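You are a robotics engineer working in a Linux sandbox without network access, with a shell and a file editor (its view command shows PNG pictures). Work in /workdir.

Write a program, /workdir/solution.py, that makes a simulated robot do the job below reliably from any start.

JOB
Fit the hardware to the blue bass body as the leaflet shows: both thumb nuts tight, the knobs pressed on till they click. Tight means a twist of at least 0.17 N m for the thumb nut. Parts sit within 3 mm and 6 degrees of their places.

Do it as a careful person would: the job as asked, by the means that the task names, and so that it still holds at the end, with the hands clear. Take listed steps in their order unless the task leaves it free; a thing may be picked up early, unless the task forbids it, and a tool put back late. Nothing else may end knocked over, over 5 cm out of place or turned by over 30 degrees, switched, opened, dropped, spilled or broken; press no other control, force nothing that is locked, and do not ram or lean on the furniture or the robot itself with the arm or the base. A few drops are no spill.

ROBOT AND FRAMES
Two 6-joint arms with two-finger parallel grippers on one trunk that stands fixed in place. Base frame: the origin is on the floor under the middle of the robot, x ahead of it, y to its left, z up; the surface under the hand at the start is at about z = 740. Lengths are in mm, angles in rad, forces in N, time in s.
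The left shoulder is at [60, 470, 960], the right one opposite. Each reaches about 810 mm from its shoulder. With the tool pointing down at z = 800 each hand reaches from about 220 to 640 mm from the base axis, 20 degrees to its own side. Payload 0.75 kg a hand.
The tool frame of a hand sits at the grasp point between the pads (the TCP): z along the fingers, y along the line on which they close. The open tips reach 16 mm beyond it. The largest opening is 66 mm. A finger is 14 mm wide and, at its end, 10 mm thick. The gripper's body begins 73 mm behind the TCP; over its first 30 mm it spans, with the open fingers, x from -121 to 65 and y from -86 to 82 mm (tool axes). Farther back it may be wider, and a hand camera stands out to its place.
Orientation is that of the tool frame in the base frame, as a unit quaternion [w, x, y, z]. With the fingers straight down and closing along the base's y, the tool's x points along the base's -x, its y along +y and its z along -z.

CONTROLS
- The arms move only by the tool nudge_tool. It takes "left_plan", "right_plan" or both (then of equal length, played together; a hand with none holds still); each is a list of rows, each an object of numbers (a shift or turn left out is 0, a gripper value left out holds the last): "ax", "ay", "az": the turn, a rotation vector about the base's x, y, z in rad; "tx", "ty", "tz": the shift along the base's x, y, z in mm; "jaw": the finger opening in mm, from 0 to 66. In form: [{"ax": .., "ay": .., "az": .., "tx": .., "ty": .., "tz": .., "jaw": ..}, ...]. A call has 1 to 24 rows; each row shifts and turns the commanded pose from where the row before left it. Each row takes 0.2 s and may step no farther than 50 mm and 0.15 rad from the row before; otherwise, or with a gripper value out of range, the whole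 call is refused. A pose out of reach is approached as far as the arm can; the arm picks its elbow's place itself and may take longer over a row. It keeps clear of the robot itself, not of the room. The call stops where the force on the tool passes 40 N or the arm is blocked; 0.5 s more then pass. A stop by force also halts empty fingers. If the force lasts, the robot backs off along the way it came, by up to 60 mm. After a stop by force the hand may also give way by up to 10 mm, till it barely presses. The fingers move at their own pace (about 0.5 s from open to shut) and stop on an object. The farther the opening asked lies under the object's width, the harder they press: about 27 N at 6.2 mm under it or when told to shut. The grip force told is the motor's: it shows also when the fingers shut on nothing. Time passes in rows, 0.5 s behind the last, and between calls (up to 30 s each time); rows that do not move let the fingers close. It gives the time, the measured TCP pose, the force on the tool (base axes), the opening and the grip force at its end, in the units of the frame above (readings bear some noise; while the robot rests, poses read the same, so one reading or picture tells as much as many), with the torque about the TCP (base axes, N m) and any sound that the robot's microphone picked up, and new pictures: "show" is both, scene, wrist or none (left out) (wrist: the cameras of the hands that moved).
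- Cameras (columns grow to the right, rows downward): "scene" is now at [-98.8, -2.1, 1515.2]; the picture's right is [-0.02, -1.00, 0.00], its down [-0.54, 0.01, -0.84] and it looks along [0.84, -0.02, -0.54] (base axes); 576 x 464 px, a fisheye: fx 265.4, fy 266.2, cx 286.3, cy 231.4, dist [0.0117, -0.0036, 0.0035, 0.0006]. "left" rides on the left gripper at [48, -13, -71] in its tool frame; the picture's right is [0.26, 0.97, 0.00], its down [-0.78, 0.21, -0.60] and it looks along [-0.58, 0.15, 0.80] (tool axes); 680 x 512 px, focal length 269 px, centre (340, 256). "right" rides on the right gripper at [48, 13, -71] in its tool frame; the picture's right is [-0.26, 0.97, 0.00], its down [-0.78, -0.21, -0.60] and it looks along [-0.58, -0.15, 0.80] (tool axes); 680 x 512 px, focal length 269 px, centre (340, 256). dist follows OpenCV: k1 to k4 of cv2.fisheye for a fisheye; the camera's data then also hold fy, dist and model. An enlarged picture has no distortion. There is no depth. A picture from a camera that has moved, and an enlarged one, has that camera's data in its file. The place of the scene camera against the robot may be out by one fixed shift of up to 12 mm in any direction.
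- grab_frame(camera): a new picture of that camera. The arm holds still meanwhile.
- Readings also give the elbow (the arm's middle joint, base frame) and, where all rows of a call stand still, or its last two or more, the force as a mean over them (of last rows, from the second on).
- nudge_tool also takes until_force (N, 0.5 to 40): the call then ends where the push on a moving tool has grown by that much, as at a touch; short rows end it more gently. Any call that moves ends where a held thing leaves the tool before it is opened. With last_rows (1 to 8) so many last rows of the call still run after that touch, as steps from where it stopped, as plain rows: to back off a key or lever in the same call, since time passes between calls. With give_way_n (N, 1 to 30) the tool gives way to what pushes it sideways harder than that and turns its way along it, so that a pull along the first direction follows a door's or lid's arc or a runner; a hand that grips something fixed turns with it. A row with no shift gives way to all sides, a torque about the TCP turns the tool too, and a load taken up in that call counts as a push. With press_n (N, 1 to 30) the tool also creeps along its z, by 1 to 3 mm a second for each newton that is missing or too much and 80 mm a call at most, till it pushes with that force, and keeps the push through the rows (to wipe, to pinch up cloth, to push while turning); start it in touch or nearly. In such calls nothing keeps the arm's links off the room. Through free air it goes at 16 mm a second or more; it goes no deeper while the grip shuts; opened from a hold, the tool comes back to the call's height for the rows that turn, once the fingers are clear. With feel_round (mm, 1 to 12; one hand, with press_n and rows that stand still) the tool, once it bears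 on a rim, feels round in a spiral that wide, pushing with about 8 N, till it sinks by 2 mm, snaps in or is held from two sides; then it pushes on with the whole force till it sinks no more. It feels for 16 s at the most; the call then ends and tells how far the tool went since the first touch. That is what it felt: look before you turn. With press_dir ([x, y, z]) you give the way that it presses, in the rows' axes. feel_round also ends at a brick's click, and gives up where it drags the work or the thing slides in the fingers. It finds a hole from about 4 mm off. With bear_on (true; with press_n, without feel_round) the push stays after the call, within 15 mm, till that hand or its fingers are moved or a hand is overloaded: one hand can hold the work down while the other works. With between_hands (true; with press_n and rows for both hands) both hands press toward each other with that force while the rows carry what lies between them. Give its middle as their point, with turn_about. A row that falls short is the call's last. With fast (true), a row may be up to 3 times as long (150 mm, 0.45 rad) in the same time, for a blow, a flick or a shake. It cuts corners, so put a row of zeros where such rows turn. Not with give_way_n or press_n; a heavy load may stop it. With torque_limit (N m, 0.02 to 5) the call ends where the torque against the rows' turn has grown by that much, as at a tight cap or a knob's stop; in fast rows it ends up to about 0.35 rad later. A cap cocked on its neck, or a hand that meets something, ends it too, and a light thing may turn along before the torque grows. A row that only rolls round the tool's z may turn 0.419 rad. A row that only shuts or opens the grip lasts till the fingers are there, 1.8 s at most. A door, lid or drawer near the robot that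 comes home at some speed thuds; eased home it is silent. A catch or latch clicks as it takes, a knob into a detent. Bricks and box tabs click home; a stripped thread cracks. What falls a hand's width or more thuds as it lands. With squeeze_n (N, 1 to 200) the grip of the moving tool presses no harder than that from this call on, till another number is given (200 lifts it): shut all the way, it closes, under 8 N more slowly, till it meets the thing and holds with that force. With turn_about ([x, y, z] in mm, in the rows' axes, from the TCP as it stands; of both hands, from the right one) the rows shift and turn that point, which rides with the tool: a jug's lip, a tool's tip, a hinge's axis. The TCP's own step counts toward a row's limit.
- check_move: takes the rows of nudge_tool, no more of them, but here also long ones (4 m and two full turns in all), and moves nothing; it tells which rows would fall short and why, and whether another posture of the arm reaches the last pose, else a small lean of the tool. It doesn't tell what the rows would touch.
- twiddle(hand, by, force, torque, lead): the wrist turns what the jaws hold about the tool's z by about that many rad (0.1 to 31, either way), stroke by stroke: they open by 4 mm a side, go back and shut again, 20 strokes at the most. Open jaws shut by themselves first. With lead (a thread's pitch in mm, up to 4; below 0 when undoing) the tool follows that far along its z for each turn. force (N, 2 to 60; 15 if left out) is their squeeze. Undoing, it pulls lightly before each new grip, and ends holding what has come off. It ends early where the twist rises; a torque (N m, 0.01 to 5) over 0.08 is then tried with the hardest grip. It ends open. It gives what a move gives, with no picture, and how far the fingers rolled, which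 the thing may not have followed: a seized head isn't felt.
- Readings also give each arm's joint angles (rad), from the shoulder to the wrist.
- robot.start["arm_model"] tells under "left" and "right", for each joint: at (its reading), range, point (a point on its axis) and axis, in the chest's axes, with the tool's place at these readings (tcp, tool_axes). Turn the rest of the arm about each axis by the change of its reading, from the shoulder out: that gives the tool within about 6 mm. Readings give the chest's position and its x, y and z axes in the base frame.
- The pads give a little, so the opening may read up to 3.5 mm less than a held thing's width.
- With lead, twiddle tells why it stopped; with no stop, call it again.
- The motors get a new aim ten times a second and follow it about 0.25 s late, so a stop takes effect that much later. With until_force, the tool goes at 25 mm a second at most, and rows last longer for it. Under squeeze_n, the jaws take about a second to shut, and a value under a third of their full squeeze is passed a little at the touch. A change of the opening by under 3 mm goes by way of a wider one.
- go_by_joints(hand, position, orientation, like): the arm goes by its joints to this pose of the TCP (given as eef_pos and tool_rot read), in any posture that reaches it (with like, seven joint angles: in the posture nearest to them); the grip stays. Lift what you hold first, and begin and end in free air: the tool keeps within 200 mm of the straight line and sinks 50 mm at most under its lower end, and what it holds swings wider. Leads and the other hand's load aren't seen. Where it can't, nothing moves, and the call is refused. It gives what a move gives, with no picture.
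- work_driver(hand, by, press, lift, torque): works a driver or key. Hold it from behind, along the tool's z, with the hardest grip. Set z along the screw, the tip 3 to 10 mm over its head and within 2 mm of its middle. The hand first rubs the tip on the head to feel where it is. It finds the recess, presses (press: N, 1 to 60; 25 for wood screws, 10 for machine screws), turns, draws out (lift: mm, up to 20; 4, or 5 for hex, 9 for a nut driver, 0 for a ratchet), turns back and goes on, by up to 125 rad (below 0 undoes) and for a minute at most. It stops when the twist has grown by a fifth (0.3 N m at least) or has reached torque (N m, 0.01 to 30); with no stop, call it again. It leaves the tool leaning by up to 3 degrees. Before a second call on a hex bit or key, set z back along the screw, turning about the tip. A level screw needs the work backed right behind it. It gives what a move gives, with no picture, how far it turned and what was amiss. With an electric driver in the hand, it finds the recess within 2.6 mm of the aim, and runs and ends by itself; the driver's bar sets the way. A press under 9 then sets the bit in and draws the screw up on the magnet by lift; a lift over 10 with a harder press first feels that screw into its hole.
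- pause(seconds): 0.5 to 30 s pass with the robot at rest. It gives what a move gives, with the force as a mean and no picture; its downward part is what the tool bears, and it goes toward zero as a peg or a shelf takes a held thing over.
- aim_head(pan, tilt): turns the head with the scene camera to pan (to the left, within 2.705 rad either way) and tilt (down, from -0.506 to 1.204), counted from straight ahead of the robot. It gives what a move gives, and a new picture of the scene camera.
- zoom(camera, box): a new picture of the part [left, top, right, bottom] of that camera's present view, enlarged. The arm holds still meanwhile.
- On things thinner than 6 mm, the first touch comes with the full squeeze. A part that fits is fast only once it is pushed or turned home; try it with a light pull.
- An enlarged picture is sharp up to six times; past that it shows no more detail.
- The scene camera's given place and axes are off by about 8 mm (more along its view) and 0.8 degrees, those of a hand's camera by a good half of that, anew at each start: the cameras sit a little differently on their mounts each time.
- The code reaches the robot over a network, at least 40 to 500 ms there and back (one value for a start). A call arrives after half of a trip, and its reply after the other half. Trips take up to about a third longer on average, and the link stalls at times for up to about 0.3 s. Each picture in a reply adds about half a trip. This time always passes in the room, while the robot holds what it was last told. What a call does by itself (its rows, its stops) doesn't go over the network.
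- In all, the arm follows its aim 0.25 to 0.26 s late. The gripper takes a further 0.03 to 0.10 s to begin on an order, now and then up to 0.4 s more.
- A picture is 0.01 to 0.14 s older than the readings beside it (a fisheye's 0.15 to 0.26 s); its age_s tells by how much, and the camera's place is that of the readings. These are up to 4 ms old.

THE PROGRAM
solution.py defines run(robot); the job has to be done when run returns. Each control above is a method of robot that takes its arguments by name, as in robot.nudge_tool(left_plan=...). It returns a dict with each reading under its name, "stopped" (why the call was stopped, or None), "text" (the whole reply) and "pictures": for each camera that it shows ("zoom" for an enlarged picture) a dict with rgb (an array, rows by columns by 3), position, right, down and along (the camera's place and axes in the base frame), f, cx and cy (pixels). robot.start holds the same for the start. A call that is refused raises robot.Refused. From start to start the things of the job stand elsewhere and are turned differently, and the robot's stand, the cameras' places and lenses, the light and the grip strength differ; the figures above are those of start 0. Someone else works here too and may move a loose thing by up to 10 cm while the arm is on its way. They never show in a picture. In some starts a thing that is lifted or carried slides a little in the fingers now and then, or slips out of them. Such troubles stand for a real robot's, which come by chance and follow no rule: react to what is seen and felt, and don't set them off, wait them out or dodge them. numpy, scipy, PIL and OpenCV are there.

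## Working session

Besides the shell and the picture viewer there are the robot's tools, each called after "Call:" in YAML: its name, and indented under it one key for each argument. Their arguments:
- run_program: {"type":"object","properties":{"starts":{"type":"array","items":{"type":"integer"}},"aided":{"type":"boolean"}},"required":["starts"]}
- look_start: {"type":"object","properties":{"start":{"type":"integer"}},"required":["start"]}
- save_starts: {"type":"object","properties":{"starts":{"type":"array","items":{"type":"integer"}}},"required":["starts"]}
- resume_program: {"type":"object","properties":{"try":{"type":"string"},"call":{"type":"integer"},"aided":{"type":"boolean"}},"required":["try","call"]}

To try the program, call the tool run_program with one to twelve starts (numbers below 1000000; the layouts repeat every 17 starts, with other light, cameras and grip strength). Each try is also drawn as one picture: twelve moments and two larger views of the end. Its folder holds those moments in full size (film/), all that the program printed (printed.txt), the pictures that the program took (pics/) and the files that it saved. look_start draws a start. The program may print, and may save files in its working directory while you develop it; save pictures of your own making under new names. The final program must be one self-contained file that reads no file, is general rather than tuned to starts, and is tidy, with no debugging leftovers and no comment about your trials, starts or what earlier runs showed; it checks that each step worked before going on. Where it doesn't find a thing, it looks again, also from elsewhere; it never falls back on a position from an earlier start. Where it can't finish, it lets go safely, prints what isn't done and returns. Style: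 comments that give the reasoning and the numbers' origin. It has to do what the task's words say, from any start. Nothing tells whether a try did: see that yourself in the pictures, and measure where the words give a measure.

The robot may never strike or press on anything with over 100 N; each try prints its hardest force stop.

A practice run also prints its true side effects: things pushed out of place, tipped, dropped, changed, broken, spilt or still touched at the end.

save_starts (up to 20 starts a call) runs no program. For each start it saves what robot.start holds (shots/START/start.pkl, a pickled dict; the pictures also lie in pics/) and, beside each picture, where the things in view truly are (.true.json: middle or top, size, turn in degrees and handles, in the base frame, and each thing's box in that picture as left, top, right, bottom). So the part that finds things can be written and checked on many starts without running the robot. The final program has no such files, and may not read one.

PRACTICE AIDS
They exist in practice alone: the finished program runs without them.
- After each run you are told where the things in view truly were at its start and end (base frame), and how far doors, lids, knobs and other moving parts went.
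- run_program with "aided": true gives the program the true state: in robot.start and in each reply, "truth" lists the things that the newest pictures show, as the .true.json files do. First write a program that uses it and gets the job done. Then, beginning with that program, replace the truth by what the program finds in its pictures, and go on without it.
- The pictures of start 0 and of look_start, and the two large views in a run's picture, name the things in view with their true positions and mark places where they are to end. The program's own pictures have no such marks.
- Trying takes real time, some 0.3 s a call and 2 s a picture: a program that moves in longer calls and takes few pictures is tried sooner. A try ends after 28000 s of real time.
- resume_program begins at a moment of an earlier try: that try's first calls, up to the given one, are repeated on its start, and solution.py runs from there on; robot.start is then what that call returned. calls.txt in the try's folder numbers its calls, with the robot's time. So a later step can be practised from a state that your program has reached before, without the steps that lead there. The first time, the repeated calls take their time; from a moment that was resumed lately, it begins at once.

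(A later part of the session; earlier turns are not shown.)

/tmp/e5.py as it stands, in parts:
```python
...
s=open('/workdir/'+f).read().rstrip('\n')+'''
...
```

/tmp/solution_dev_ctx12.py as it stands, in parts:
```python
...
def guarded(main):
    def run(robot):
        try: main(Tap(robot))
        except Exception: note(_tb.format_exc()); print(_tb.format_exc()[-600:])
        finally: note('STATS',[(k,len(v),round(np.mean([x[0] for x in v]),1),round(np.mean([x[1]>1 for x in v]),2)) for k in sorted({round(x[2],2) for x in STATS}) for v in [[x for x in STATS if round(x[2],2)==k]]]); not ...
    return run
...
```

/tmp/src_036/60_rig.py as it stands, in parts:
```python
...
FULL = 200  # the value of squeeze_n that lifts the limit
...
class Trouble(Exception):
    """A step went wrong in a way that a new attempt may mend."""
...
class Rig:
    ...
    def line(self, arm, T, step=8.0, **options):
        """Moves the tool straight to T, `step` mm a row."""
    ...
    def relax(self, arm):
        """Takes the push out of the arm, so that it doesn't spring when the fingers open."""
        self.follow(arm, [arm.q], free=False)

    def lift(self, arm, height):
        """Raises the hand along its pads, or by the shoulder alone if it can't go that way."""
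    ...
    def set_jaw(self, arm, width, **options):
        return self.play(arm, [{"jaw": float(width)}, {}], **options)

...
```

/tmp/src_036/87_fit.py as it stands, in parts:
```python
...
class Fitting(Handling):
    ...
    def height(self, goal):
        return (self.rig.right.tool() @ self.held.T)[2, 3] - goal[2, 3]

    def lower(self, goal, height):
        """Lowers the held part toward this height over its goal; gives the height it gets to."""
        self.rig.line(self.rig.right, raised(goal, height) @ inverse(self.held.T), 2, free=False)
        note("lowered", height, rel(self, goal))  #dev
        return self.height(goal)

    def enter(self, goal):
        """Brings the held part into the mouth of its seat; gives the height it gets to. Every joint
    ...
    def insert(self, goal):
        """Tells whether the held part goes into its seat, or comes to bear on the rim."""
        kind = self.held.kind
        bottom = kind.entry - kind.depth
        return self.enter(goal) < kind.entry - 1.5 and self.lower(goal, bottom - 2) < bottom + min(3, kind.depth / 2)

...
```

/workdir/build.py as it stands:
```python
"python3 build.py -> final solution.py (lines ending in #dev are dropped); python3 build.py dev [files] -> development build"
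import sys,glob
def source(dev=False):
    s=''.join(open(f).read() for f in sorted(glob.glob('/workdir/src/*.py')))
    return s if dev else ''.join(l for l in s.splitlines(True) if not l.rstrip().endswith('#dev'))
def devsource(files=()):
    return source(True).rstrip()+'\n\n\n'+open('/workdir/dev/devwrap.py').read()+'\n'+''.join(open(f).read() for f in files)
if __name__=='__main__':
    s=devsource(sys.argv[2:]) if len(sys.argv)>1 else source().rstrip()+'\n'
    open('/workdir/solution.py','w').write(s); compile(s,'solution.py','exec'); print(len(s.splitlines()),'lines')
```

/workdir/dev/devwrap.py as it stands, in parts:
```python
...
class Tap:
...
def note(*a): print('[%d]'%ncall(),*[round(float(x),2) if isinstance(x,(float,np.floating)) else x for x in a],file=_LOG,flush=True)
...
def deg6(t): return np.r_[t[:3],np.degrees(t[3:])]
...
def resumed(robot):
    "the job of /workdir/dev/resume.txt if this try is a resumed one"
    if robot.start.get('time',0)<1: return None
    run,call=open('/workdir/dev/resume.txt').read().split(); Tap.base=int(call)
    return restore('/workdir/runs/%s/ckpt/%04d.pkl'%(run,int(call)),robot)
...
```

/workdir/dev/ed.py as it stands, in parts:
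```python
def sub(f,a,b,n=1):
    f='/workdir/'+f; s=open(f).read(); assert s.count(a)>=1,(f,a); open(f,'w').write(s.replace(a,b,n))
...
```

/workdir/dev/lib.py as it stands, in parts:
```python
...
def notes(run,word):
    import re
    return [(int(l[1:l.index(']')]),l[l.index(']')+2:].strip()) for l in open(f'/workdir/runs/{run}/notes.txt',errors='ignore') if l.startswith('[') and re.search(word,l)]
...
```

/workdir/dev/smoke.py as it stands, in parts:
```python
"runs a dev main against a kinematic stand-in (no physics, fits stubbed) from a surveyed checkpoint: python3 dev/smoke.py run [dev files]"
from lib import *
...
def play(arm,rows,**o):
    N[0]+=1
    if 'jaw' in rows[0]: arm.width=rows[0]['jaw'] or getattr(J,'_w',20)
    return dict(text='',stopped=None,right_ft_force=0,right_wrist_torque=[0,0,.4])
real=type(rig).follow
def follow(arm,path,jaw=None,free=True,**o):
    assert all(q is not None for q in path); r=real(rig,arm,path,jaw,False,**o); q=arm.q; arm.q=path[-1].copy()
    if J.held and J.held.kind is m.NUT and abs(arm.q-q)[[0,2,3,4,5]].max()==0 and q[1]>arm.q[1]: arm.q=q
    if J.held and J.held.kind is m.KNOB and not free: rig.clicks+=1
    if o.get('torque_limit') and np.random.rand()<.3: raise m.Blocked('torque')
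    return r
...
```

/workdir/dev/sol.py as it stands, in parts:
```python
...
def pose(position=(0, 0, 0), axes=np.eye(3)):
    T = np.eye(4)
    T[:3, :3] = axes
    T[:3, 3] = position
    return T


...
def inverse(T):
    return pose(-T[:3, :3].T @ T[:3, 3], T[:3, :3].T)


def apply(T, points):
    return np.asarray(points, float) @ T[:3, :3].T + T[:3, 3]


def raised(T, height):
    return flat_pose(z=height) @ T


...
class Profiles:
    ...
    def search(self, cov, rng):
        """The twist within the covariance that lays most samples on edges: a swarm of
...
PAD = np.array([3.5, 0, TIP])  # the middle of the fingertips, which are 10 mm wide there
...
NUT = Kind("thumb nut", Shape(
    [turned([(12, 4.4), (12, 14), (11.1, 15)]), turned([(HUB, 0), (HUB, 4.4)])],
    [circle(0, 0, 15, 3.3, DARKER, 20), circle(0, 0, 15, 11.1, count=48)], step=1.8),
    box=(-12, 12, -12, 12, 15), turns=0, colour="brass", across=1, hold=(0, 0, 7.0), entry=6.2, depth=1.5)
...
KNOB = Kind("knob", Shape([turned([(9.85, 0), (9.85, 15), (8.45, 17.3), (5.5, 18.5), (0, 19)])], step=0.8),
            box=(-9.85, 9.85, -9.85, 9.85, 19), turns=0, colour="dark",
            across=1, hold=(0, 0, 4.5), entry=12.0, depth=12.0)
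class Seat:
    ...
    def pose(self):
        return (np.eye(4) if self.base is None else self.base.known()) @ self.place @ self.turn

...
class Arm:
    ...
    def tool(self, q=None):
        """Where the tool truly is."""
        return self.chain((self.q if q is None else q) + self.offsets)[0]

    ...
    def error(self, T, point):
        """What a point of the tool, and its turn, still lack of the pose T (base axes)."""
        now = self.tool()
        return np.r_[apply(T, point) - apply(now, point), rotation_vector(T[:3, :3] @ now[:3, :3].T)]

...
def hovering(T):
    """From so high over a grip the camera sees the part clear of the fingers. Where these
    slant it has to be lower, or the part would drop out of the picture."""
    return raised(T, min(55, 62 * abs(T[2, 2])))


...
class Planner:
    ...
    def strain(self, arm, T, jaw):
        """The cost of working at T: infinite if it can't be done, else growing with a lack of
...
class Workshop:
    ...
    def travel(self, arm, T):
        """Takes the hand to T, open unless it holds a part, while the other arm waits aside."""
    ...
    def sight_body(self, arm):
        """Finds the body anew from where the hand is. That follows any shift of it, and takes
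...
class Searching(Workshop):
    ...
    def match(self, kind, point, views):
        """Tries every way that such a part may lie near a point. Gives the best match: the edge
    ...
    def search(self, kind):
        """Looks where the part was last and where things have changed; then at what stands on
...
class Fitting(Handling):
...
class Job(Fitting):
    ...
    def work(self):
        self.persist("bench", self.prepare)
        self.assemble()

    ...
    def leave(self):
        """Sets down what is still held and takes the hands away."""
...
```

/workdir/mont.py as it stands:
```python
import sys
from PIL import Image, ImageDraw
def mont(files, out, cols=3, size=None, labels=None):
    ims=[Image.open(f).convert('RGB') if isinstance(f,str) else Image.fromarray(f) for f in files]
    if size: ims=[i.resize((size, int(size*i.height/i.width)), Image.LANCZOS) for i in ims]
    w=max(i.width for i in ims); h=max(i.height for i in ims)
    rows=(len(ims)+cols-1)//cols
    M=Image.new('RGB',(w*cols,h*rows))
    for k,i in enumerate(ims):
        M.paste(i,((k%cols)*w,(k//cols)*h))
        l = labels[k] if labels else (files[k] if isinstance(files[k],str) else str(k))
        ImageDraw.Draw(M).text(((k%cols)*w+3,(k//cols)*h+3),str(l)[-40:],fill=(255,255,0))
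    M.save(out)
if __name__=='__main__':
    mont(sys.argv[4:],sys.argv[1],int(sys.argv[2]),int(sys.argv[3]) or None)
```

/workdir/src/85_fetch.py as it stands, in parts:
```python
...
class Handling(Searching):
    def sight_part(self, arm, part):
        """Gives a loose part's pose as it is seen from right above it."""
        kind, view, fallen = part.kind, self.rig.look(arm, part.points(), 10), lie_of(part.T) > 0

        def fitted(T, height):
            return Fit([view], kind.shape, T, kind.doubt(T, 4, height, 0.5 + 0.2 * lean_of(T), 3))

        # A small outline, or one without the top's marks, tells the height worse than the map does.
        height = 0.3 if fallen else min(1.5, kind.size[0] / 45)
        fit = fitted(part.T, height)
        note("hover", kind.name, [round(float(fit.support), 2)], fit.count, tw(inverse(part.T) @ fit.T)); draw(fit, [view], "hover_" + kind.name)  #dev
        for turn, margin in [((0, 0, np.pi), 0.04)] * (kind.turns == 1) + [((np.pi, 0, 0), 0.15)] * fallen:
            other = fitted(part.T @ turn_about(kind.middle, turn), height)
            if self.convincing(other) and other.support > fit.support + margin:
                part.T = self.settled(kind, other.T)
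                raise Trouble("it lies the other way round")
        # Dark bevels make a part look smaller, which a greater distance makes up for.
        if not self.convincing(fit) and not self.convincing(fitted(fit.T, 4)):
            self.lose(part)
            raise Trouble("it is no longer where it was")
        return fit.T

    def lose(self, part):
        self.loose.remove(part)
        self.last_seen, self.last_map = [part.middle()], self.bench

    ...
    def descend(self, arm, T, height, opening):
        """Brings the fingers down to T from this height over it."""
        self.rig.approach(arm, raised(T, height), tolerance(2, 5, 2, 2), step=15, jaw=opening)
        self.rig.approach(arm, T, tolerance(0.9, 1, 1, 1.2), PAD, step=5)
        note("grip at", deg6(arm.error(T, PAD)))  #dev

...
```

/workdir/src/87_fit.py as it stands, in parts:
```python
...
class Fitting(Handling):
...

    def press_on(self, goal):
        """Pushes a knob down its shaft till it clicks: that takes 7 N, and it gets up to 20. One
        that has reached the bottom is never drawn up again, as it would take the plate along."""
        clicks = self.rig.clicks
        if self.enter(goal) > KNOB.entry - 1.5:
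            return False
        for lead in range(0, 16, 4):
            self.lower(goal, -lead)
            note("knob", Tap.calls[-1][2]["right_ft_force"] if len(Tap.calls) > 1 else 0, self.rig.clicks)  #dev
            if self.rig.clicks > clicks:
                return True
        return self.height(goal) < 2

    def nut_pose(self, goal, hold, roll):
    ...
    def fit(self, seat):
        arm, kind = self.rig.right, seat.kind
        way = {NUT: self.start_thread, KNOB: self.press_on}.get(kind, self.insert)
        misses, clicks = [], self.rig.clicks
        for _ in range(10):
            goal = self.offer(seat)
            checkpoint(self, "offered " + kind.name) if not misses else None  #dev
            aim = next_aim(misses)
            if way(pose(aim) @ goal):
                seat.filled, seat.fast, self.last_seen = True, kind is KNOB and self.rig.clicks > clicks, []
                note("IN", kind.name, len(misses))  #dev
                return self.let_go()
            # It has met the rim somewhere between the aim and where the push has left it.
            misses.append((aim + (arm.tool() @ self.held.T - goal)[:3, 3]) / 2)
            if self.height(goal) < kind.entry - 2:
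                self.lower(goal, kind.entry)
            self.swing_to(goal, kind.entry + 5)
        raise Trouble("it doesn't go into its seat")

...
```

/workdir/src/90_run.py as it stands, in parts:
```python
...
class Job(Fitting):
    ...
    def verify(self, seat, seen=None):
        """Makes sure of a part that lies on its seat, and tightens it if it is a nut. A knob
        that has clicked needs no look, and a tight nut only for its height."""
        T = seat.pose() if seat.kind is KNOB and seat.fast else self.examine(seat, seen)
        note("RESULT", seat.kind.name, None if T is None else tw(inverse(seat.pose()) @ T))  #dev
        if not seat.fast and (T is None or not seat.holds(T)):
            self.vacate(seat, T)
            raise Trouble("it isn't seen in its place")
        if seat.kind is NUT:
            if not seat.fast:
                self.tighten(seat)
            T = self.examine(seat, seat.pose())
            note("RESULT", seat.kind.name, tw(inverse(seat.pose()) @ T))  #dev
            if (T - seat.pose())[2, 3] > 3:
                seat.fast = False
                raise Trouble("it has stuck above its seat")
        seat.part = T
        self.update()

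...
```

```bash
cd /workdir && cat src/60_rig.py; sed -n 150,195p src/30_things.py
```

```text
# ---------------------------------------------------------------------------
# The robot: moving, gripping and looking
# ---------------------------------------------------------------------------

OPEN = 66.0
FULL = 200  # the value of squeeze_n that lifts the limit


def tolerance(across, upright, tilt, turn):
    """The matrix that scales a pose's error to 1 at these limits (mm and degrees)."""
    return np.diag(1 / np.r_[across, across, upright, np.radians([tilt, tilt, turn])])


class Trouble(Exception):
    """A step went wrong in a way that a new attempt may mend."""


class Blocked(Trouble):
    """The hand has met something."""


class Rig:
    def __init__(self, robot):
        self.robot = robot
        self.lenses = robot.start["pictures"]
        self.arms = [Arm(side, robot.start) for side in ("left", "right")]
        self.right = self.arms[1]
        self.left = self.arms[0]  #dev
        self.clicks = 0

    def call(self, control, **arguments):
        try:
            reply = getattr(self.robot, control)(**arguments)
        except self.robot.Refused as refusal:
            raise Trouble(f"a call was refused: {refusal}") from refusal
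        if "left_eef_pos" in reply:
            for arm in self.arms:
                arm.read(reply)
        self.clicks += any(sound in reply["text"] for sound in ("snap", "click"))
        return reply

    def play(self, arm, rows, **options):
        """Runs rows, 24 at a time. A stop makes the measured pose the commanded one; it means
        a collision or a lost part."""
        for k in range(0, len(rows), 24):
            reply = self.call("nudge_tool", **{arm.side + "_plan": rows[k:k + 24]}, **options)
            if reply["stopped"] or "out of reach" in reply["text"]:
                arm.rebase()
                raise Blocked(reply["stopped"] or "a pose is out of reach")
        return reply

    def follow(self, arm, path, jaw=None, free=True, pace=0.11, heavy=False, **options):
        """Moves through a list of joint angles, `pace` rad a row. Only a move in free air
        tells the arm's lag."""
        commands, before = [], arm.q
        for q in path:
            count = int(abs(q - before).max() / pace) + 1
            commands += [arm.command_for(before + (q - before) * (k + 1) / count, before, heavy) for k in range(count)]
            last, before = before, q
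        rows = arm.rows_to(commands, 3 if options.get("fast") else 1)
        if jaw is not None:
            rows[0]["jaw"] = float(jaw)
        reply = self.play(arm, rows, **options)
        if free:
            arm.learn_lag(last)
        return reply

    def line(self, arm, T, step=8.0, **options):
        """Moves the tool straight to T, `step` mm a row."""
        start, path = arm.tool(), [arm.q]
        change = to_twist(inverse(start) @ T)
        count = int(np.linalg.norm(change[:3]) / step) + 1
        for k in range(count):
            path.append(arm.joints_for(start @ from_twist(change * (k + 1) / count), path[-1], easy=False))
            if path[-1] is None:
                raise Trouble("a straight move is out of reach")
        return self.follow(arm, path[1:], **options)

    def approach(self, arm, T, scale, point=TCP, **options):
        """Moves straight to T, and corrects until a point of the tool, and its turn, lie within
        the tolerance. At rest a joint sticks harder than in motion, so one that hasn't followed
        is given more. In free air that ends within 2 mm of the goal."""
        self.line(arm, T, **options)
        owed = np.zeros(6)
        for tries in range(12):
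            error = arm.error(T, point)
            off = np.linalg.norm(error[:3])
            if abs(scale @ error).max() < 1 or tries > 1 and off > 6 or tries > 7 and off < 3:
                break
            before = arm.q
            step = arm.correction(T, point, scale) - before
            owed *= owed * step > 0
            self.follow(arm, [before + step + owed])
            owed = np.clip(owed + 0.0025 * np.sign(step), -0.008, 0.008) * (abs(arm.q - before) < 0.3 * abs(step))
        error = arm.error(T, point)
        STATS.append((tries, abs(scale @ error).max(), 1 / scale[0, 0]))  #dev
        if np.linalg.norm(error[:3]) > 3 and abs(scale @ error).max() > 1.5:
            note("blocked", deg6(error), arm.lead() * 1000)  #dev
            self.relax(arm)
            raise Blocked("something is in the hand's way")

    def relax(self, arm):
        """Takes the push out of the arm, so that it doesn't spring when the fingers open."""
        self.follow(arm, [arm.q], free=False)

    def lift(self, arm, height):
        """Raises the hand along its pads, or by the shoulder alone if it can't go that way."""
        closing = arm.tool()[:3, 1]
        top = pose(height * unit((0, 0, 1) - closing[2] * closing)) @ arm.tool()
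        try:
            self.line(arm, top, 6)
        except Trouble:
            self.follow(arm, [arm.swung(top[2, 3] - arm.tool()[2, 3])], pace=0.02)

    def set_jaw(self, arm, width, **options):
        return self.play(arm, [{"jaw": float(width)}, {}], **options)

    def look(self, arm, points=None, margin=8, mask=True):
        """A view from the hand's camera, enlarged round the points if there are any."""
        if points is None:
            picture = self.call("grab_frame", camera=arm.side)["pictures"][arm.side]
        else:
            whole = View(self.lenses[arm.side], arm.tool() @ arm.mount)
            pixels, depth = whole.project(points)
            full = np.array(whole.open.shape[::-1], float)
            low, high = np.clip(pixels.min(0), 0, full), np.clip(pixels.max(0), 0, full)
            # At over 5 pixels a mm, knurls and chamfers would spoil the match with the plain shapes.
            scale = whole.f / depth.mean()
            least = np.clip(scale / 5.2, 1 / 6, 0.95)
            size = full * np.clip(((high - low + 2 * margin * scale) / full).max(), least, 0.95)
            corner = np.clip((low + high - size) / 2, 0, full - size)
            box = [int(v) for v in np.r_[corner, corner + size]]
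            picture = self.call("zoom", camera=arm.side, box=box)["pictures"]["zoom"]
        q = arm.joints_at(picture)
        view = View(picture, arm.tool(q) @ arm.mount)
        view.arm, view.q = arm, q
        if mask:
            self.hide_fingers(arm, view)
        return view

    @staticmethod
    def hide_fingers(arm, view):
        for piece in finger_pieces(arm.width):
            view.hide(apply(view.camera @ inverse(arm.mount), piece), 2 + 0.003 * view.f)
            across=1, hold=(0, 0, 4.5), entry=12.0, depth=12.0)


class Seat:
    """Where a part belongs, in the frame of the part it sits on (`base`) or of the body.
    `part` is the pose, in the body's frame, at which the part was found once it was fitted;
    `filled` tells that a part was let go there, `fast` that it was tightened or clicked on."""

    def __init__(self, kind, x, y, z, degrees=0.0, base=None):
        self.kind, self.base, self.part = kind, base, None
        self.filled = self.fast = False
        self.place, self.turn = flat_pose(x, y, z, np.radians(degrees)), np.eye(4)

    def pose(self):
        return (np.eye(4) if self.base is None else self.base.known()) @ self.place @ self.turn

    def known(self):
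        """Where the part is, as well as that is known."""
        return self.pose() if self.part is None else self.part

    def release(self):
        """Where the hand lets go of the part."""
        return raised(self.pose(), self.kind.entry - self.kind.depth)

    def holds(self, T):
        """Whether a part at T is on the seat: within the task's 3 mm and 6 degrees, less what
        the pictures may err by. They tell its height least well, and it can't be under its seat;
        a nut may stand anywhere on its stud."""
        error = inverse(self.pose()) @ T
        shift = apply(error, self.kind.middle) - self.kind.middle
        shift[2] -= np.clip(shift[2], -2.5, NUT.entry if self.kind is NUT else 1)
        turn = np.degrees(wrap(yaw_of(error), 2 * np.pi / self.kind.turns)) if self.kind.turns else 0
        return np.linalg.norm(shift) < 2.3 and np.hypot(tilt_of(error), turn) < 5


def leaflet():
    """The seats in the order of the leaflet's steps 2 to 9."""
    bridge, plate = Seat(BRIDGE, 0, -76, 0), Seat(PLATE, 100, 8, -14.8, -90)
    return [bridge, Seat(NUT, -55, -76, 4.5), Seat(NUT, 55, -76, 4.5),
            *[Seat(SADDLE, x, -0.85, 4.5, 90, bridge) for x in (-28.5, -9.5, 9.5, 28.5)],
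            Seat(PICKUP, 0, 0, -12.3), Seat(PICKUP, 0, 90, -12.3), Seat(REST, -82, 45, 0, 90),
            Seat(BATTERY, 100, -69.6, -19.2, -90), plate, *[Seat(KNOB, x, 0, 19, 0, plate) for x in (-35, 0, 35)]]
```

```bash
cd /workdir && cat > dev/t136.py <<'EOF'
import re,glob,numpy as np,collections
C=collections.Counter(); F=collections.defaultdict(list); long=[]
for f in sorted(glob.glob('/workdir/runs/0[23]*/notes.txt')):
    if int(f.split('/')[-2][:3])<24: continue
    L=[l for l in open(f,errors='ignore') if l.startswith('[')]
    seq=[]; clicks=0
    for i,l in enumerate(L):
        m=re.match(r'\[(\d+)\] knob \[(.*)\] (\d+)',l)
        if m:
            p=re.search(r'lowered (\S+) \[(.*)\]',L[i-1]); v=np.array(p[2].split(),float); fo=eval(m[2])
            if p[1]=='0': seq=[]
            seq.append((int(p[1]),v[:3].round(1).tolist(),fo)); ok=int(m[3])>clicks; clicks=int(m[3])
            F[int(p[1])].append((v[2]-int(p[1]),fo[2]))
            if ok or p[1]=='-12':
                C[int(p[1]),ok]+=1
                if int(p[1])<=-8: long.append((f.split('/')[-2],m[1],ok,seq))
print(sorted(C.items()))
for k,v in F.items(): v=np.array(v); print(k,len(v),v.mean(0).round(1),v.max(0).round(1))
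for r in long[:14]:
    print(*r[:3]); [print('    ',s) for s in r[3]]
EOF
python3 dev/t136.py; P=runs/038_start130/pics; python3 mont.py pics/m.png 4 400 $P/920_zoom.png $P/921_zoom.png $P/938_zoom.png $P/939_zoom.png $P/952_zoom.png $P/956_zoom.png $P/969_zoom.png $P/972_zoom.png
```

```text
[((-12, False), 4), ((-12, True), 1), ((-8, True), 7), ((-4, True), 76), ((0, True), 33)]
0 121 [1.5 4.4] [10.1 16.9]
-4 88 [4.2 8.7] [13.9 19.9]
-8 12 [10.1 14.2] [18.  21.7]
-12 5 [18.5 21.3] [22.  23.2]
024_start64 952 True
     (0, [1.0, 0.2, 0.3], (2.0, -0.5, 3.9))
     (-4, [1.0, 0.5, 0.0], (1.6, -1.4, 6.0))
     (-8, [1.0, 0.1, -1.2], (-10.8, -3.5, 9.6))
026_start82 881 True
     (0, [0.5, 0.0, 2.6], (-7.1, -2.9, 2.0))
     (-4, [1.2, 0.0, 0.5], (-2.7, -1.2, 3.9))
     (-8, [1.2, -0.0, -0.9], (-7.0, -2.3, 10.1))
026_start87 837 True
     (0, [0.4, 0.2, 1.2], (10.6, 4.6, -1.5))
     (-4, [-0.3, 1.0, 0.2], (-5.1, -2.8, 2.4))
     (-8, [-0.0, 1.4, -1.1], (-8.7, -6.1, 9.8))
029_start91 967 True
     (0, [0.7, 1.2, 1.9], (0.7, -0.5, 4.4))
     (-4, [0.7, 1.2, -0.1], (0.5, -0.5, 7.4))
     (-8, [1.2, 1.0, -0.9], (-4.3, -3.2, 12.4))
029_start92 822 True
     (0, [0.4, 1.1, 4.4], (3.2, 1.9, 0.2))
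     (-4, [0.1, 1.5, 0.4], (-1.9, -1.8, 5.6))
     (-8, [0.2, 1.1, -1.2], (0.5, 0.6, 15.2))
030_start96 989 False
     (0, [-0.4, 1.2, 10.1], (-11.8, -3.9, 13.9))
     (-4, [-0.2, 2.9, 9.6], (3.5, -0.9, 18.2))
     (-8, [-0.4, 4.9, 6.9], (-5.7, -2.6, 18.1))
     (-12, [-0.7, 6.6, 6.6], (1.7, -0.1, 22.2))
030_start96 1006 False
     (0, [-0.0, -0.9, 9.0], (4.0, 3.9, 16.9))
     (-4, [0.4, -2.0, 9.2], (5.0, 4.7, 18.4))
     (-8, [1.0, -3.4, 8.7], (-3.3, -0.3, 20.9))
     (-12, [1.7, -4.6, 8.7], (-11.8, -6.6, 22.8))
030_start96 1026 False
     (0, [-0.1, -1.3, 10.0], (0.6, 1.7, 15.6))
     (-4, [0.4, -2.7, 9.9], (-5.8, -0.8, 19.9))
     (-8, [1.1, -4.1, 9.6], (0.2, 2.4, 21.4))
     (-12, [1.7, -5.8, 9.8], (-9.5, -4.9, 23.2))
030_start96 1042 False
     (0, [0.6, -1.7, 10.0], (-3.6, -0.4, 16.9))
     (-4, [1.4, -3.2, 9.9], (2.9, 2.9, 19.4))
     (-8, [2.2, -4.7, 10.0], (3.7, 3.3, 21.7))
     (-12, [2.8, -6.2, 10.0], (-7.3, -3.7, 22.9))
037_start122 1084 True
     (0, [0.2, 0.7, 1.2], (1.6, 0.1, 3.1))
     (-4, [0.4, 0.8, -1.5], (-0.3, -0.8, 7.0))
     (-8, [0.4, 1.5, -2.4], (-6.0, -4.3, 11.6))
037_start125 1063 True
     (0, [-0.2, 0.0, 2.2], (-1.2, -0.4, 4.7))
     (-4, [0.1, -0.1, -0.3], (-3.2, -1.0, 7.3))
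     (-8, [0.0, 0.1, -1.4], (-1.4, -1.2, 10.0))
     (-12, [0.0, 0.2, -2.4], (-10.8, -4.8, 15.2))
037_start126 943 True
     (0, [1.2, 0.4, 2.2], (-5.9, -2.4, 3.3))
     (-4, [1.3, 0.5, 0.1], (-0.8, -0.7, 3.8))
     (-8, [1.1, 0.3, -1.4], (-14.9, -6.3, 9.8))
```

View /workdir/pics/m.png

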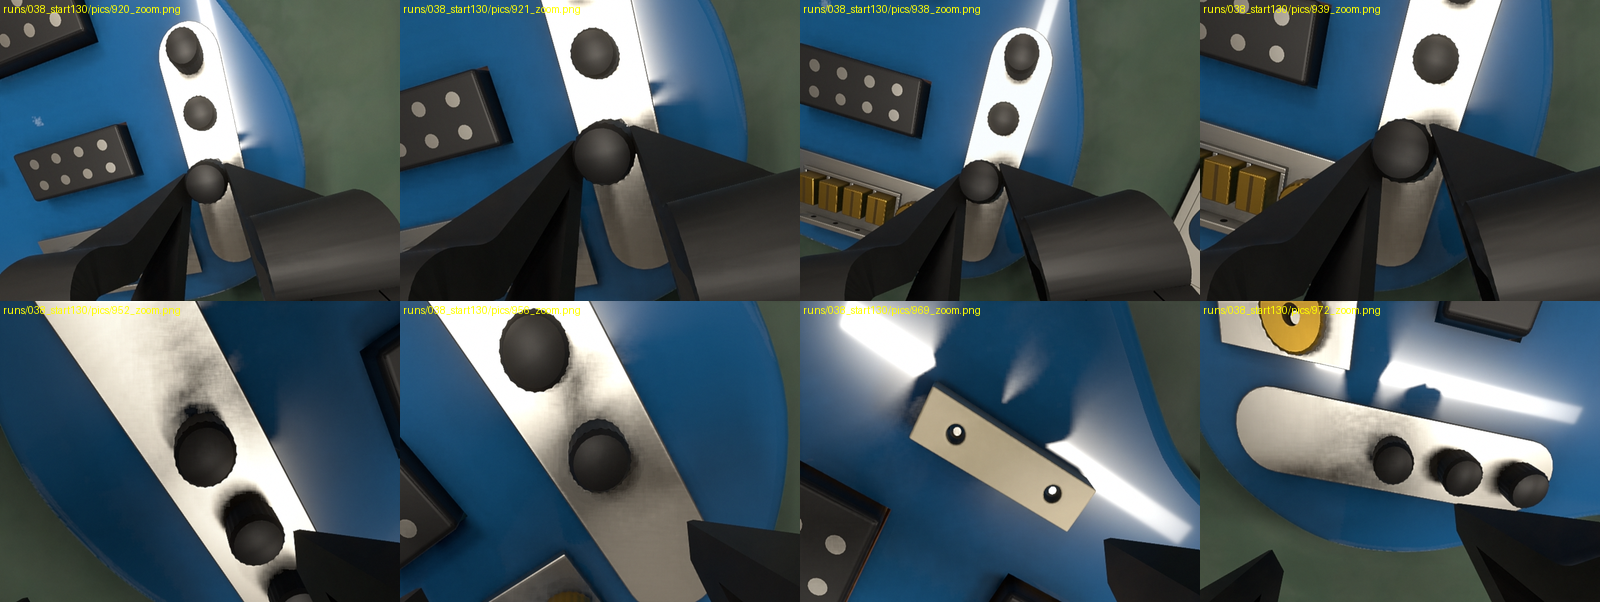

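```bash
cd /workdir && grep -n "clicks" src/*.py dev/smoke.py dev/devwrap.py | cut -c1-140; python3 - <<'EOF'
import sys; sys.path.insert(0,'/workdir/dev')
from ed import sub
sub('src/60_rig.py','''        self.clicks = 0
''','''        self.clicked = False  # whether a click has been heard since a part was last gripped
''')
sub('src/60_rig.py','''        self.clicks += any(''','''        self.clicked |= any(''')
sub('src/85_fetch.py','''        self.lose(part)
        self.rig.set_jaw(arm, 0, squeeze_n=FULL)
''','''        self.lose(part)
        self.rig.clicked = False
        self.rig.set_jaw(arm, 0, squeeze_n=FULL)
''')
sub('src/87_fit.py','''    def press_on(self, goal):
        """Pushes a knob down its shaft till it clicks: that takes 7 N, and it gets up to 20. One
        that has reached the bottom is never drawn up again, as it would take the plate along."""
        clicks = self.rig.clicks
        if self.enter(goal) > KNOB.entry - 1.5:
            return False
        for lead in range(0, 16, 4):
            self.lower(goal, -lead)
            note("knob", Tap.calls[-1][2]["right_ft_force"] if len(Tap.calls) > 1 else 0, self.rig.clicks)  #dev
            if self.rig.clicks > clicks:
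                return True
        return self.height(goal) < 2
''','''    def bear_down(self, T):
        """Aims the soft arm ever farther under T, by about 5 N a step, till a knob clicks: that
        reads 6 to 15 N. It ends well short of a stop by force, and at once on top of the shaft."""
        arm = self.rig.right
        for lead in range(0, 29, 4):
            force = self.rig.line(arm, raised(T, -lead), 2, free=False)["right_ft_force"][2]
            note("knob", lead, deg6(arm.error(T, PAD)), force, self.rig.clicked)  #dev
            if self.rig.clicked or force > 26 or lead and arm.tool()[2, 3] > T[2, 3] + 6:
                return

    def press_on(self, goal):
        """Pushes the held knob down its shaft; tells whether it went. One that is nearly down is
        never drawn up again, as it might take the plate along."""
        if self.enter(goal) < KNOB.entry - 1.5:
            self.bear_down(goal @ inverse(self.held.T))
        return self.rig.clicked or self.height(goal) < 3

    def press_home(self, seat):
        """Presses with the shut fingertips on a knob that stands on its shaft but hasn't clicked."""
        rig, arm = self.rig, self.rig.right
        top = apply(seat.pose(), (0, 0, KNOB.size[2]))
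        poses = [pose(top - axes @ PAD, axes) for axes in map(tool_axes, np.radians(range(0, 360, 30)))]
        start = min(poses, key=lambda T: self.planner.strain(arm, self.body @ T, 0))
        self.travel(arm, hovering(self.body @ start))
        T = self.sight_body(arm) @ start
        self.descend(arm, raised(T, 6), 10, 0)
        self.bear_down(T)
        rig.relax(arm)
        rig.lift(arm, 25)
        if not rig.clicked:
            raise Trouble("it doesn't click")
''')
sub('src/87_fit.py','''        misses, clicks = [], self.rig.clicks
''','''        misses = []
''')
sub('src/87_fit.py','kind is KNOB and self.rig.clicks > clicks, []','kind is KNOB and self.rig.clicked, []')
sub('src/90_run.py','''        """Makes sure of a part that lies on its seat, and tightens it if it is a nut. A knob
        that has clicked needs no look, and a tight nut only for its height."""
''','''        """Makes sure of a part that lies on its seat, and makes it fast if it is a knob or a nut.
        A knob that has clicked needs no look, and a tight nut only for its height."""
''')
sub('src/90_run.py','''        if seat.kind is NUT:
            if not seat.fast:
''','''        if seat.kind is KNOB and not self.rig.clicked:
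            self.press_home(seat)
        if seat.kind is NUT:
            if not seat.fast:
''')
sub('dev/smoke.py',"rig.clicks+=1","rig.clicked=np.random.rand()<.12\n    if not J.held and not free and J.seats[11].part is not None: rig.clicked=True")
sub('dev/smoke.py',"right_ft_force=0,right_wrist","right_ft_force=[0,0,0],right_wrist")
EOF
cat src/88_tighten.py; sed -n 1,60p dev/devwrap.py; ls runs/037_start125/ckpt | tail -12; grep -a "CHECKPOINT" runs/037_start125/notes.txt | tail -9
```

```text
src/60_rig.py:31:        self.clicks = 0
src/60_rig.py:41:        self.clicks += any(sound in reply["text"] for sound in ("snap", "click"))
src/87_fit.py:79:        """Pushes a knob down its shaft till it clicks: that takes 7 N, and it gets up to 20. One
src/87_fit.py:81:        clicks = self.rig.clicks
src/87_fit.py:86:            note("knob", Tap.calls[-1][2]["right_ft_force"] if len(Tap.calls) > 1 else 0, self.rig.clicks)  #dev
src/87_fit.py:87:            if self.rig.clicks > clicks:
src/87_fit.py:124:        misses, clicks = [], self.rig.clicks
src/87_fit.py:130:                seat.filled, seat.fast, self.last_seen = True, kind is KNOB and self.rig.clicks > clicks, []
dev/smoke.py:20:    if J.held and J.held.kind is m.KNOB and not free: rig.clicks+=1

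    def stroke(self, goal, hold):
        """Turns the gripped nut as far as the wrist goes, and tells whether it resists. A free
        nut reads 0.04 N m from the wrist's friction, and 0.13 at the most."""
        try:
            reply = self.roll(goal, hold, STROKE - 0.3, heavy=True, torque_limit=0.14)
        except Blocked:
            st(self, goal, hold, Tap.calls[-1][2], "stop")  #dev
            return True
        st(self, goal, hold, reply, "fwd")  #dev
        return reply["right_wrist_torque"][2] > 0.17

    def snug(self, goal, hold):
        """Turns the gripped nut on in short steps till the wrist reads the 0.17 N m of the task
        on top of its friction. On a tight nut the pads ride over the knurl, so the twist peaks
        once in half a radian, at 0.25 N m even with a weak grip."""
        arm = self.rig.right
        for roll in arm.q[5] + 0.07 * np.arange(1, 9):
            reply = self.rig.follow(arm, [self.nut_pose(goal, hold, roll)], free=False)
            note("snug", reply["right_wrist_torque"][2])  #dev
            if reply["right_wrist_torque"][2] > 0.22:
                return True
        return False

    def tighten(self, seat):
        """Runs a nut down its stud, stroke by stroke with the hardest grip, till it is tight. The
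        stop of a stroke leaves the hand off centre, so the last twist gets a grip of its own."""
        rig, arm = self.rig, self.rig.right
        hold = np.array([0, 0, TIP + NUT.hold[2] + 1])
        self.travel(arm, arm.tool(self.nut_pose(raised(self.body @ seat.pose(), 45), hold, -STROKE)))
        goal = self.sight_body(arm) @ seat.pose()
        resisted = 0
        for _ in range(14):
            start = arm.tool(self.nut_pose(goal, hold, -STROKE))
            rig.approach(arm, start, tolerance(0.7, 1.2, 1, 10), hold, jaw=NUT.width + 8)
            rig.set_jaw(arm, 0, squeeze_n=FULL)
            st(self, goal, hold, Tap.calls[-1][2], "shut")  #dev
            if not NUT.width - 2.5 < arm.width < NUT.width + 1.5:
                raise Trouble("the fingers missed it")
            # Where the pads have slipped on four strokes running, more of them would add nothing.
            if resisted and (self.snug(goal, hold) or resisted > 3):
                seat.fast = True
                rig.set_jaw(arm, NUT.width + 8)  # the twist stays on till the fingers are off it
                return rig.lift(arm, 30)
            resisted = resisted + 1 if self.stroke(goal, hold) else 0
            rig.relax(arm)
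            rig.set_jaw(arm, NUT.width + 8)
            self.roll(goal, hold, -STROKE)
        raise Trouble("it doesn't get tight")
import pickle as _pickle, time as _time, traceback as _tb, os as _os, json as _json, io as _io
np.set_printoptions(precision=2,suppress=True,linewidth=200)
STATS=[]
_LOG=open('notes.txt','w')
class Tap:
    calls=[]; base=0
    def __init__(s,robot):
        s._r=robot; s.start=robot.start; s.Refused=robot.Refused
        Tap.calls=[('start',{},s._strip(robot.start))]; Tap.t0=_time.time()
    @staticmethod
    def _strip(r):
        r=dict(r); r['pictures']={c:{k:v for k,v in p.items() if k!='rgb'} for c,p in r.get('pictures',{}).items()}; return r
    def __getattr__(s,name):
        if name.startswith('__'): raise AttributeError(name)
        def f(**kw):
            r=getattr(s._r,name)(**kw); Tap.calls.append((name,kw,s._strip(r)))
            extra=[l for l in r['text'].split('\n') if not l.startswith(('left','right','time','chest','head','taken','truth','stops so far','stopped')) and 'of its own' not in l]
            if extra or r.get('stopped'): note('   !',name,r.get('stopped'),extra)
            if len(Tap.calls)%100==0: dump()
            return r
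        return f
def ncall(): return Tap.base+len(Tap.calls)-1
def note(*a): print('[%d]'%ncall(),*[round(float(x),2) if isinstance(x,(float,np.floating)) else x for x in a],file=_LOG,flush=True)
def tw(T):
    t=to_twist(T); return np.r_[t[:3],np.degrees(t[3:])]
def deg6(t): return np.r_[t[:3],np.degrees(t[3:])]
def dump():
    if not getattr(Tap,'offline',0): _pickle.dump(Tap.calls,open('log.pkl','wb'))
def _named(): return {id(v):k for k,v in globals().items() if not k.startswith('_') and (isinstance(v,type) and v.__module__==Tap.__module__ or type(v).__module__==Tap.__module__ and k.isupper())}
def checkpoint(job,tag=''):
    import gzip
    named=_named(); _os.makedirs('ckpt',exist_ok=True)
    class P(_pickle.Pickler):
        def persistent_id(s,o): return 'robot' if isinstance(o,Tap) else named.get(id(o))
    planner,job.planner=job.planner,None
    with gzip.open('ckpt/%04d.pkl'%ncall(),'wb',1) as f: P(f,2).dump(job)
    job.planner=planner
    note('CHECKPOINT',tag)
def restore(path,robot):
    import gzip
    class U(_pickle.Unpickler):
        def persistent_load(s,k): return robot if k=='robot' else globals()[k]
    job=U(gzip.open(path)).load()
    if job.planner is None and job.bench is not None: job.update()
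    return job
def resumed(robot):
    "the job of /workdir/dev/resume.txt if this try is a resumed one"
    if robot.start.get('time',0)<1: return None
    run,call=open('/workdir/dev/resume.txt').read().split(); Tap.base=int(call)
    return restore('/workdir/runs/%s/ckpt/%04d.pkl'%(run,int(call)),robot)
def guarded(main):
    def run(robot):
        try: main(Tap(robot))
        except Exception: note(_tb.format_exc()); print(_tb.format_exc()[-600:])
        finally: note('STATS',[(k,len(v),round(np.mean([x[0] for x in v]),1),round(np.mean([x[1]>1 for x in v]),2)) for k in sorted({round(x[2],2) for x in STATS}) for v in [[x for x in STATS if round(x[2],2)==k]]]); note('real %.0f s'%(_time.time()-Tap.t0)); dump()
    return run
def draw(fit,views,tag):
    from PIL import Image
    _os.makedirs('fits',exist_ok=True)
    for k,v in enumerate(views):
0832.pkl
0858.pkl
0878.pkl
0896.pkl
0910.pkl
0925.pkl
0942.pkl
0968.pkl
1006.pkl
1013.pkl
1031.pkl
1066.pkl
[896] CHECKPOINT done battery
[910] CHECKPOINT offered control plate
[925] CHECKPOINT done control plate
[942] CHECKPOINT offered knob
[968] CHECKPOINT done knob
[1006] CHECKPOINT offered knob
[1013] CHECKPOINT done knob
[1031] CHECKPOINT offered knob
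[1066] CHECKPOINT done knob
```

```bash
cd /workdir && cat > dev/x19.py <<'EOF'
# plate and knobs only; the first two knobs are let go before they click
def main(robot):
    J=Job(robot); J.seats=J.seats[11:]
    bear=Fitting.bear_down
    def weak(s,T):
        if s.held and sum(x.part is not None for x in s.seats)<3:
            s.rig.line(s.rig.right,raised(T,1.5),2,free=False); note('weak',deg6(s.rig.right.error(T,PAD)),s.rig.clicked)
        else: bear(s,T)
    Fitting.bear_down=weak
    try: J.work()
    except Trouble as t: print('Stopped',t)
    J.leave()
run=guarded(main)
EOF
python3 build.py dev && timeout 400 python3 -W ignore dev/smoke.py 024_start66 2>&1 | tail -3; grep -a "knob" /tmp/smoke/notes.txt | tail -12 | cut -c1-120; python3 build.py dev dev/x19.py
```

```text
2689 lines
pictures 278 files 0
All parts are fitted.
calls 604 fitted 15 74 s
[0] knob 0 [0. 0. 0. 0. 0. 0.] 0 False
[0] knob 4 [ 0.  0.  4.  0. -0.  0.] 0 False
[0] knob 8 [0. 0. 8. 0. 0. 0.] 0 False
[0] knob 12 [ 0.  0. 12.  0. -0.  0.] 0 False
[0] knob 16 [ 0.  0. 16.  0.  0.  0.] 0 False
[0] knob 20 [ 0.  0. 20.  0. -0.  0.] 0 False
[0] knob 24 [ 0.  0. 24.  0.  0.  0.] 0 False
[0] knob 28 [ 0.  0. 28.  0. -0.  0.] 0 False
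[0] IN knob 0
[0] seated knob 0.9 100 [0. 0. 0. 0. 0. 0.] sd [0.1  0.1  0.1  0.15 0.15 0.  ]
[0] seated knob 0.9 100 [0. 0. 0. 0. 0. 0.] sd [0.4  0.4  0.4  0.6  0.6  0.01]
[0] RESULT knob [0. 0. 0. 0. 0. 0.]
2702 lines
```

Call:
run_program:
  starts: [130,125,132,133]
  aided: true

```text
start 130: the program ran to its end; ended at 374 s after 225 calls; force stops 0; side effects: none; picture: runs/039_start130/film.png
truly, at the start (base frame, mm): pickup middle [330.0, 322.0, 752.0], turned -148.0 degrees; pickup middle [526.0, 229.0, 752.0], turned -2.0 degrees; bridge middle [353.0, -472.0, 747.0], turned -74.0 degrees; saddle middle [509.0, 348.0, 747.0], turned -4.0 degrees; saddle middle [318.0, 228.0, 747.0], turned 64.0 degrees; saddle middle [461.0, 154.0, 747.0], turned -148.0 degrees; saddle middle [630.0, 84.0, 747.0], turned -171.0 degrees; block battery middle [651.0, -438.0, 748.0], turned 84.0 degrees; control plate middle [484.0, -459.0, 756.0], turned -85.0 degrees; thumb rest middle [357.0, 162.0, 747.0], turned -177.0 degrees; thumb nut middle [651.0, -556.0, 747.0], turned 105.0 degrees; dome knob middle [334.0, -590.0, 749.0], turned -48.0 degrees; diffuser block middle [362.0, 420.0, 792.0], turned -92.0 degrees; diffuser block middle [290.0, 416.0, 792.0], turned -91.0 degrees; diffuser block middle [434.0, 419.0, 792.0], turned -89.0 degrees; diffuser block middle [506.0, 417.0, 792.0], turned -92.0 degrees
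truly, at the end (base frame, mm): pickup middle [330.0, 322.0, 752.0], turned -148.0 degrees; pickup middle [526.0, 229.0, 752.0], turned -2.0 degrees; bridge middle [353.0, -472.0, 747.0], turned -74.0 degrees; saddle middle [509.0, 348.0, 747.0], turned -4.0 degrees; saddle middle [318.0, 228.0, 747.0], turned 64.0 degrees; saddle middle [461.0, 154.0, 747.0], turned -148.0 degrees; block battery middle [651.0, -438.0, 748.0], turned 84.0 degrees; control plate middle [537.0, -238.0, 783.0], turned -90.0 degrees; thumb rest middle [357.0, 162.0, 747.0], turned -177.0 degrees; thumb nut middle [520.0, -592.0, 747.0], turned -113.0 degrees; thumb nut middle [651.0, -556.0, 747.0], turned 105.0 degrees; dome knob middle [537.0, -208.0, 796.0], turned -20.0 degrees; dome knob middle [537.0, -173.0, 796.0], turned -98.0 degrees; dome knob middle [537.0, -243.0, 796.0], turned 135.0 degrees; diffuser block middle [290.0, 416.0, 792.0], turned -91.0 degrees; diffuser block middle [362.0, 420.0, 792.0], turned -92.0 degrees

start 125: the program ran to its end; ended at 465 s after 256 calls; force stops 0; side effects: none; picture: runs/039_start125/film.png
truly, at the start (base frame, mm): pickup middle [414.0, 304.0, 752.0], turned 171.0 degrees; pickup middle [495.0, 304.0, 752.0], turned -15.0 degrees; bridge middle [378.0, -433.0, 747.0], turned -76.0 degrees; saddle middle [496.0, 165.0, 747.0], turned -102.0 degrees; saddle middle [348.0, 333.0, 747.0], turned -115.0 degrees; saddle middle [640.0, -108.0, 747.0], turned 28.0 degrees; saddle middle [391.0, 206.0, 747.0], turned 171.0 degrees; block battery middle [668.0, -447.0, 748.0], turned -145.0 degrees; control plate middle [499.0, -464.0, 756.0], turned -95.0 degrees; thumb rest middle [627.0, 185.0,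 747.0], turned 147.0 degrees; thumb nut middle [457.0, -579.0, 747.0], turned 85.0 degrees; dome knob middle [384.0, -576.0, 749.0], turned 30.0 degrees; dome knob middle [331.0, -594.0, 749.0], turned 137.0 degrees; bass body middle [439.0, -120.0, 767.0], turned -90.0 degrees; diffuser block middle [290.0, 416.0, 792.0], turned -91.0 degrees; diffuser block middle [362.0, 420.0, 792.0], turned -92.0 degrees
truly, at the end (base frame, mm): pickup middle [414.0, 304.0, 752.0], turned 171.0 degrees; pickup middle [495.0, 304.0, 752.0], turned -15.0 degrees; bridge middle [378.0, -433.0, 747.0], turned -76.0 degrees; saddle middle [496.0, 165.0, 747.0], turned -102.0 degrees; saddle middle [348.0, 333.0, 747.0], turned -115.0 degrees; saddle middle [640.0, -108.0, 747.0], turned 28.0 degrees; saddle middle [391.0, 206.0, 747.0], turned 171.0 degrees; block battery middle [668.0, -447.0, 748.0], turned -145.0 degrees; control plate middle [538.0, -237.0, 783.0], turned -89.0 degrees; thumb rest middle [627.0, 185.0, 747.0], turned 147.0 degrees; thumb nut middle [641.0, -511.0, 747.0], turned 171.0 degrees; dome knob middle [537.0, -172.0, 796.0], turned -138.0 degrees; dome knob middle [537.0, -207.0, 796.0], turned 107.0 degrees; dome knob middle [538.0, -242.0, 796.0], turned 9.0 degrees; diffuser block middle [290.0, 416.0, 792.0], turned -91.0 degrees; diffuser block middle [362.0, 420.0, 792.0], turned -92.0 degrees

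start 132: the program ran to its end; ended at 463 s after 259 calls; force stops 0; side effects: none; picture: runs/039_start132/film.png
truly, at the start (base frame, mm): pickup middle [314.0, 146.0, 752.0], turned -9.0 degrees; pickup middle [420.0, 178.0, 752.0], turned 46.0 degrees; bridge middle [413.0, -469.0, 747.0], turned -92.0 degrees; saddle middle [416.0, 283.0, 747.0], turned 157.0 degrees; saddle middle [497.0, 101.0, 747.0], turned -72.0 degrees; saddle middle [361.0, 284.0, 747.0], turned -137.0 degrees; saddle middle [619.0, 269.0, 747.0], turned 116.0 degrees; block battery middle [742.0, -599.0, 748.0], turned -65.0 degrees; control plate middle [579.0, -510.0, 756.0], turned -73.0 degrees; thumb rest middle [566.0, 230.0, 747.0], turned 96.0 degrees; thumb nut middle [383.0, -548.0, 747.0], turned -127.0 degrees; thumb nut middle [288.0, -373.0, 747.0], turned -83.0 degrees; dome knob middle [729.0, -460.0, 749.0], turned -1.0 degrees; dome knob middle [391.0, -620.0, 749.0], turned -122.0 degrees; dome knob middle [670.0, -590.0, 749.0], turned 133.0 degrees; bass body middle [489.0, -170.0, 767.0], turned -90.0 degrees
truly, at the end (base frame, mm): pickup middle [314.0, 146.0, 752.0], turned -9.0 degrees; pickup middle [420.0, 178.0, 752.0], turned 46.0 degrees; bridge middle [413.0, -469.0, 747.0], turned -92.0 degrees; saddle middle [619.0, 269.0, 747.0], turned 116.0 degrees; block battery middle [742.0, -599.0, 748.0], turned -65.0 degrees; control plate middle [588.0, -287.0, 783.0], turned -90.0 degrees; thumb rest middle [566.0, 230.0, 747.0], turned 96.0 degrees; thumb nut middle [383.0, -548.0, 747.0], turned -127.0 degrees; thumb nut middle [288.0, -373.0, 747.0], turned -83.0 degrees; dome knob middle [588.0, -222.0, 796.0],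 turned -2.0 degrees; dome knob middle [588.0, -292.0, 796.0], turned -152.0 degrees; dome knob middle [588.0, -257.0, 796.0], turned -106.0 degrees; diffuser block middle [340.0, 366.0, 792.0], turned -91.0 degrees; diffuser block middle [412.0, 370.0, 792.0], turned -92.0 degrees; diffuser block middle [340.0, 449.0, 767.0], turned -88.0 degrees; diffuser block middle [412.0, 446.0, 767.0], turned -91.0 degrees

start 133: the program ran to its end; ended at 362 s after 209 calls; force stops 0; side effects: none; picture: runs/039_start133/film.png
truly, at the start (base frame, mm): pickup middle [397.0, 221.0, 752.0], turned -55.0 degrees; pickup middle [389.0, 114.0, 752.0], turned 116.0 degrees; bridge middle [388.0, -504.0, 747.0], turned 93.0 degrees; saddle middle [560.0, 121.0, 747.0], turned 71.0 degrees; saddle middle [299.0, 58.0, 747.0], turned 67.0 degrees; saddle middle [583.0, 61.0, 747.0], turned 148.0 degrees; saddle middle [305.0, 205.0, 747.0], turned -157.0 degrees; block battery middle [667.0, -653.0, 748.0], turned -42.0 degrees; control plate middle [546.0, -615.0, 756.0], turned -97.0 degrees; thumb rest middle [499.0, 102.0, 747.0], turned 113.0 degrees; thumb nut middle [327.0, -701.0, 747.0], turned -27.0 degrees; thumb nut middle [421.0, -626.0, 747.0], turned -125.0 degrees; dome knob middle [477.0, -609.0, 749.0], turned 88.0 degrees; bass body middle [489.0, -220.0, 767.0], turned -90.0 degrees; diffuser block middle [340.0, 316.0, 792.0], turned -91.0 degrees; diffuser block middle [412.0, 320.0, 792.0], turned -92.0 degrees
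truly, at the end (base frame, mm): pickup middle [397.0, 221.0, 752.0], turned -55.0 degrees; pickup middle [389.0, 114.0, 752.0], turned 116.0 degrees; bridge middle [388.0, -504.0, 747.0], turned 93.0 degrees; saddle middle [305.0, 205.0, 747.0], turned -157.0 degrees; block battery middle [667.0, -653.0, 748.0], turned -42.0 degrees; control plate middle [587.0, -338.0, 783.0], turned -90.0 degrees; thumb rest middle [499.0, 102.0, 747.0], turned 113.0 degrees; thumb nut middle [327.0, -701.0, 747.0], turned -27.0 degrees; dome knob middle [587.0, -273.0, 796.0], turned 130.0 degrees; dome knob middle [587.0, -308.0, 796.0], turned 101.0 degrees; dome knob middle [587.0, -343.0, 796.0], turned -93.0 degrees; diffuser block middle [340.0, 316.0, 792.0], turned -91.0 degrees; diffuser block middle [340.0, 399.0, 767.0], turned -88.0 degrees; diffuser block middle [412.0, 320.0, 792.0], turned -92.0 degrees; diffuser block middle [412.0, 396.0, 767.0], turned -91.0 degrees; diffuser block middle [484.0, 319.0, 792.0], turned -89.0 degrees
```

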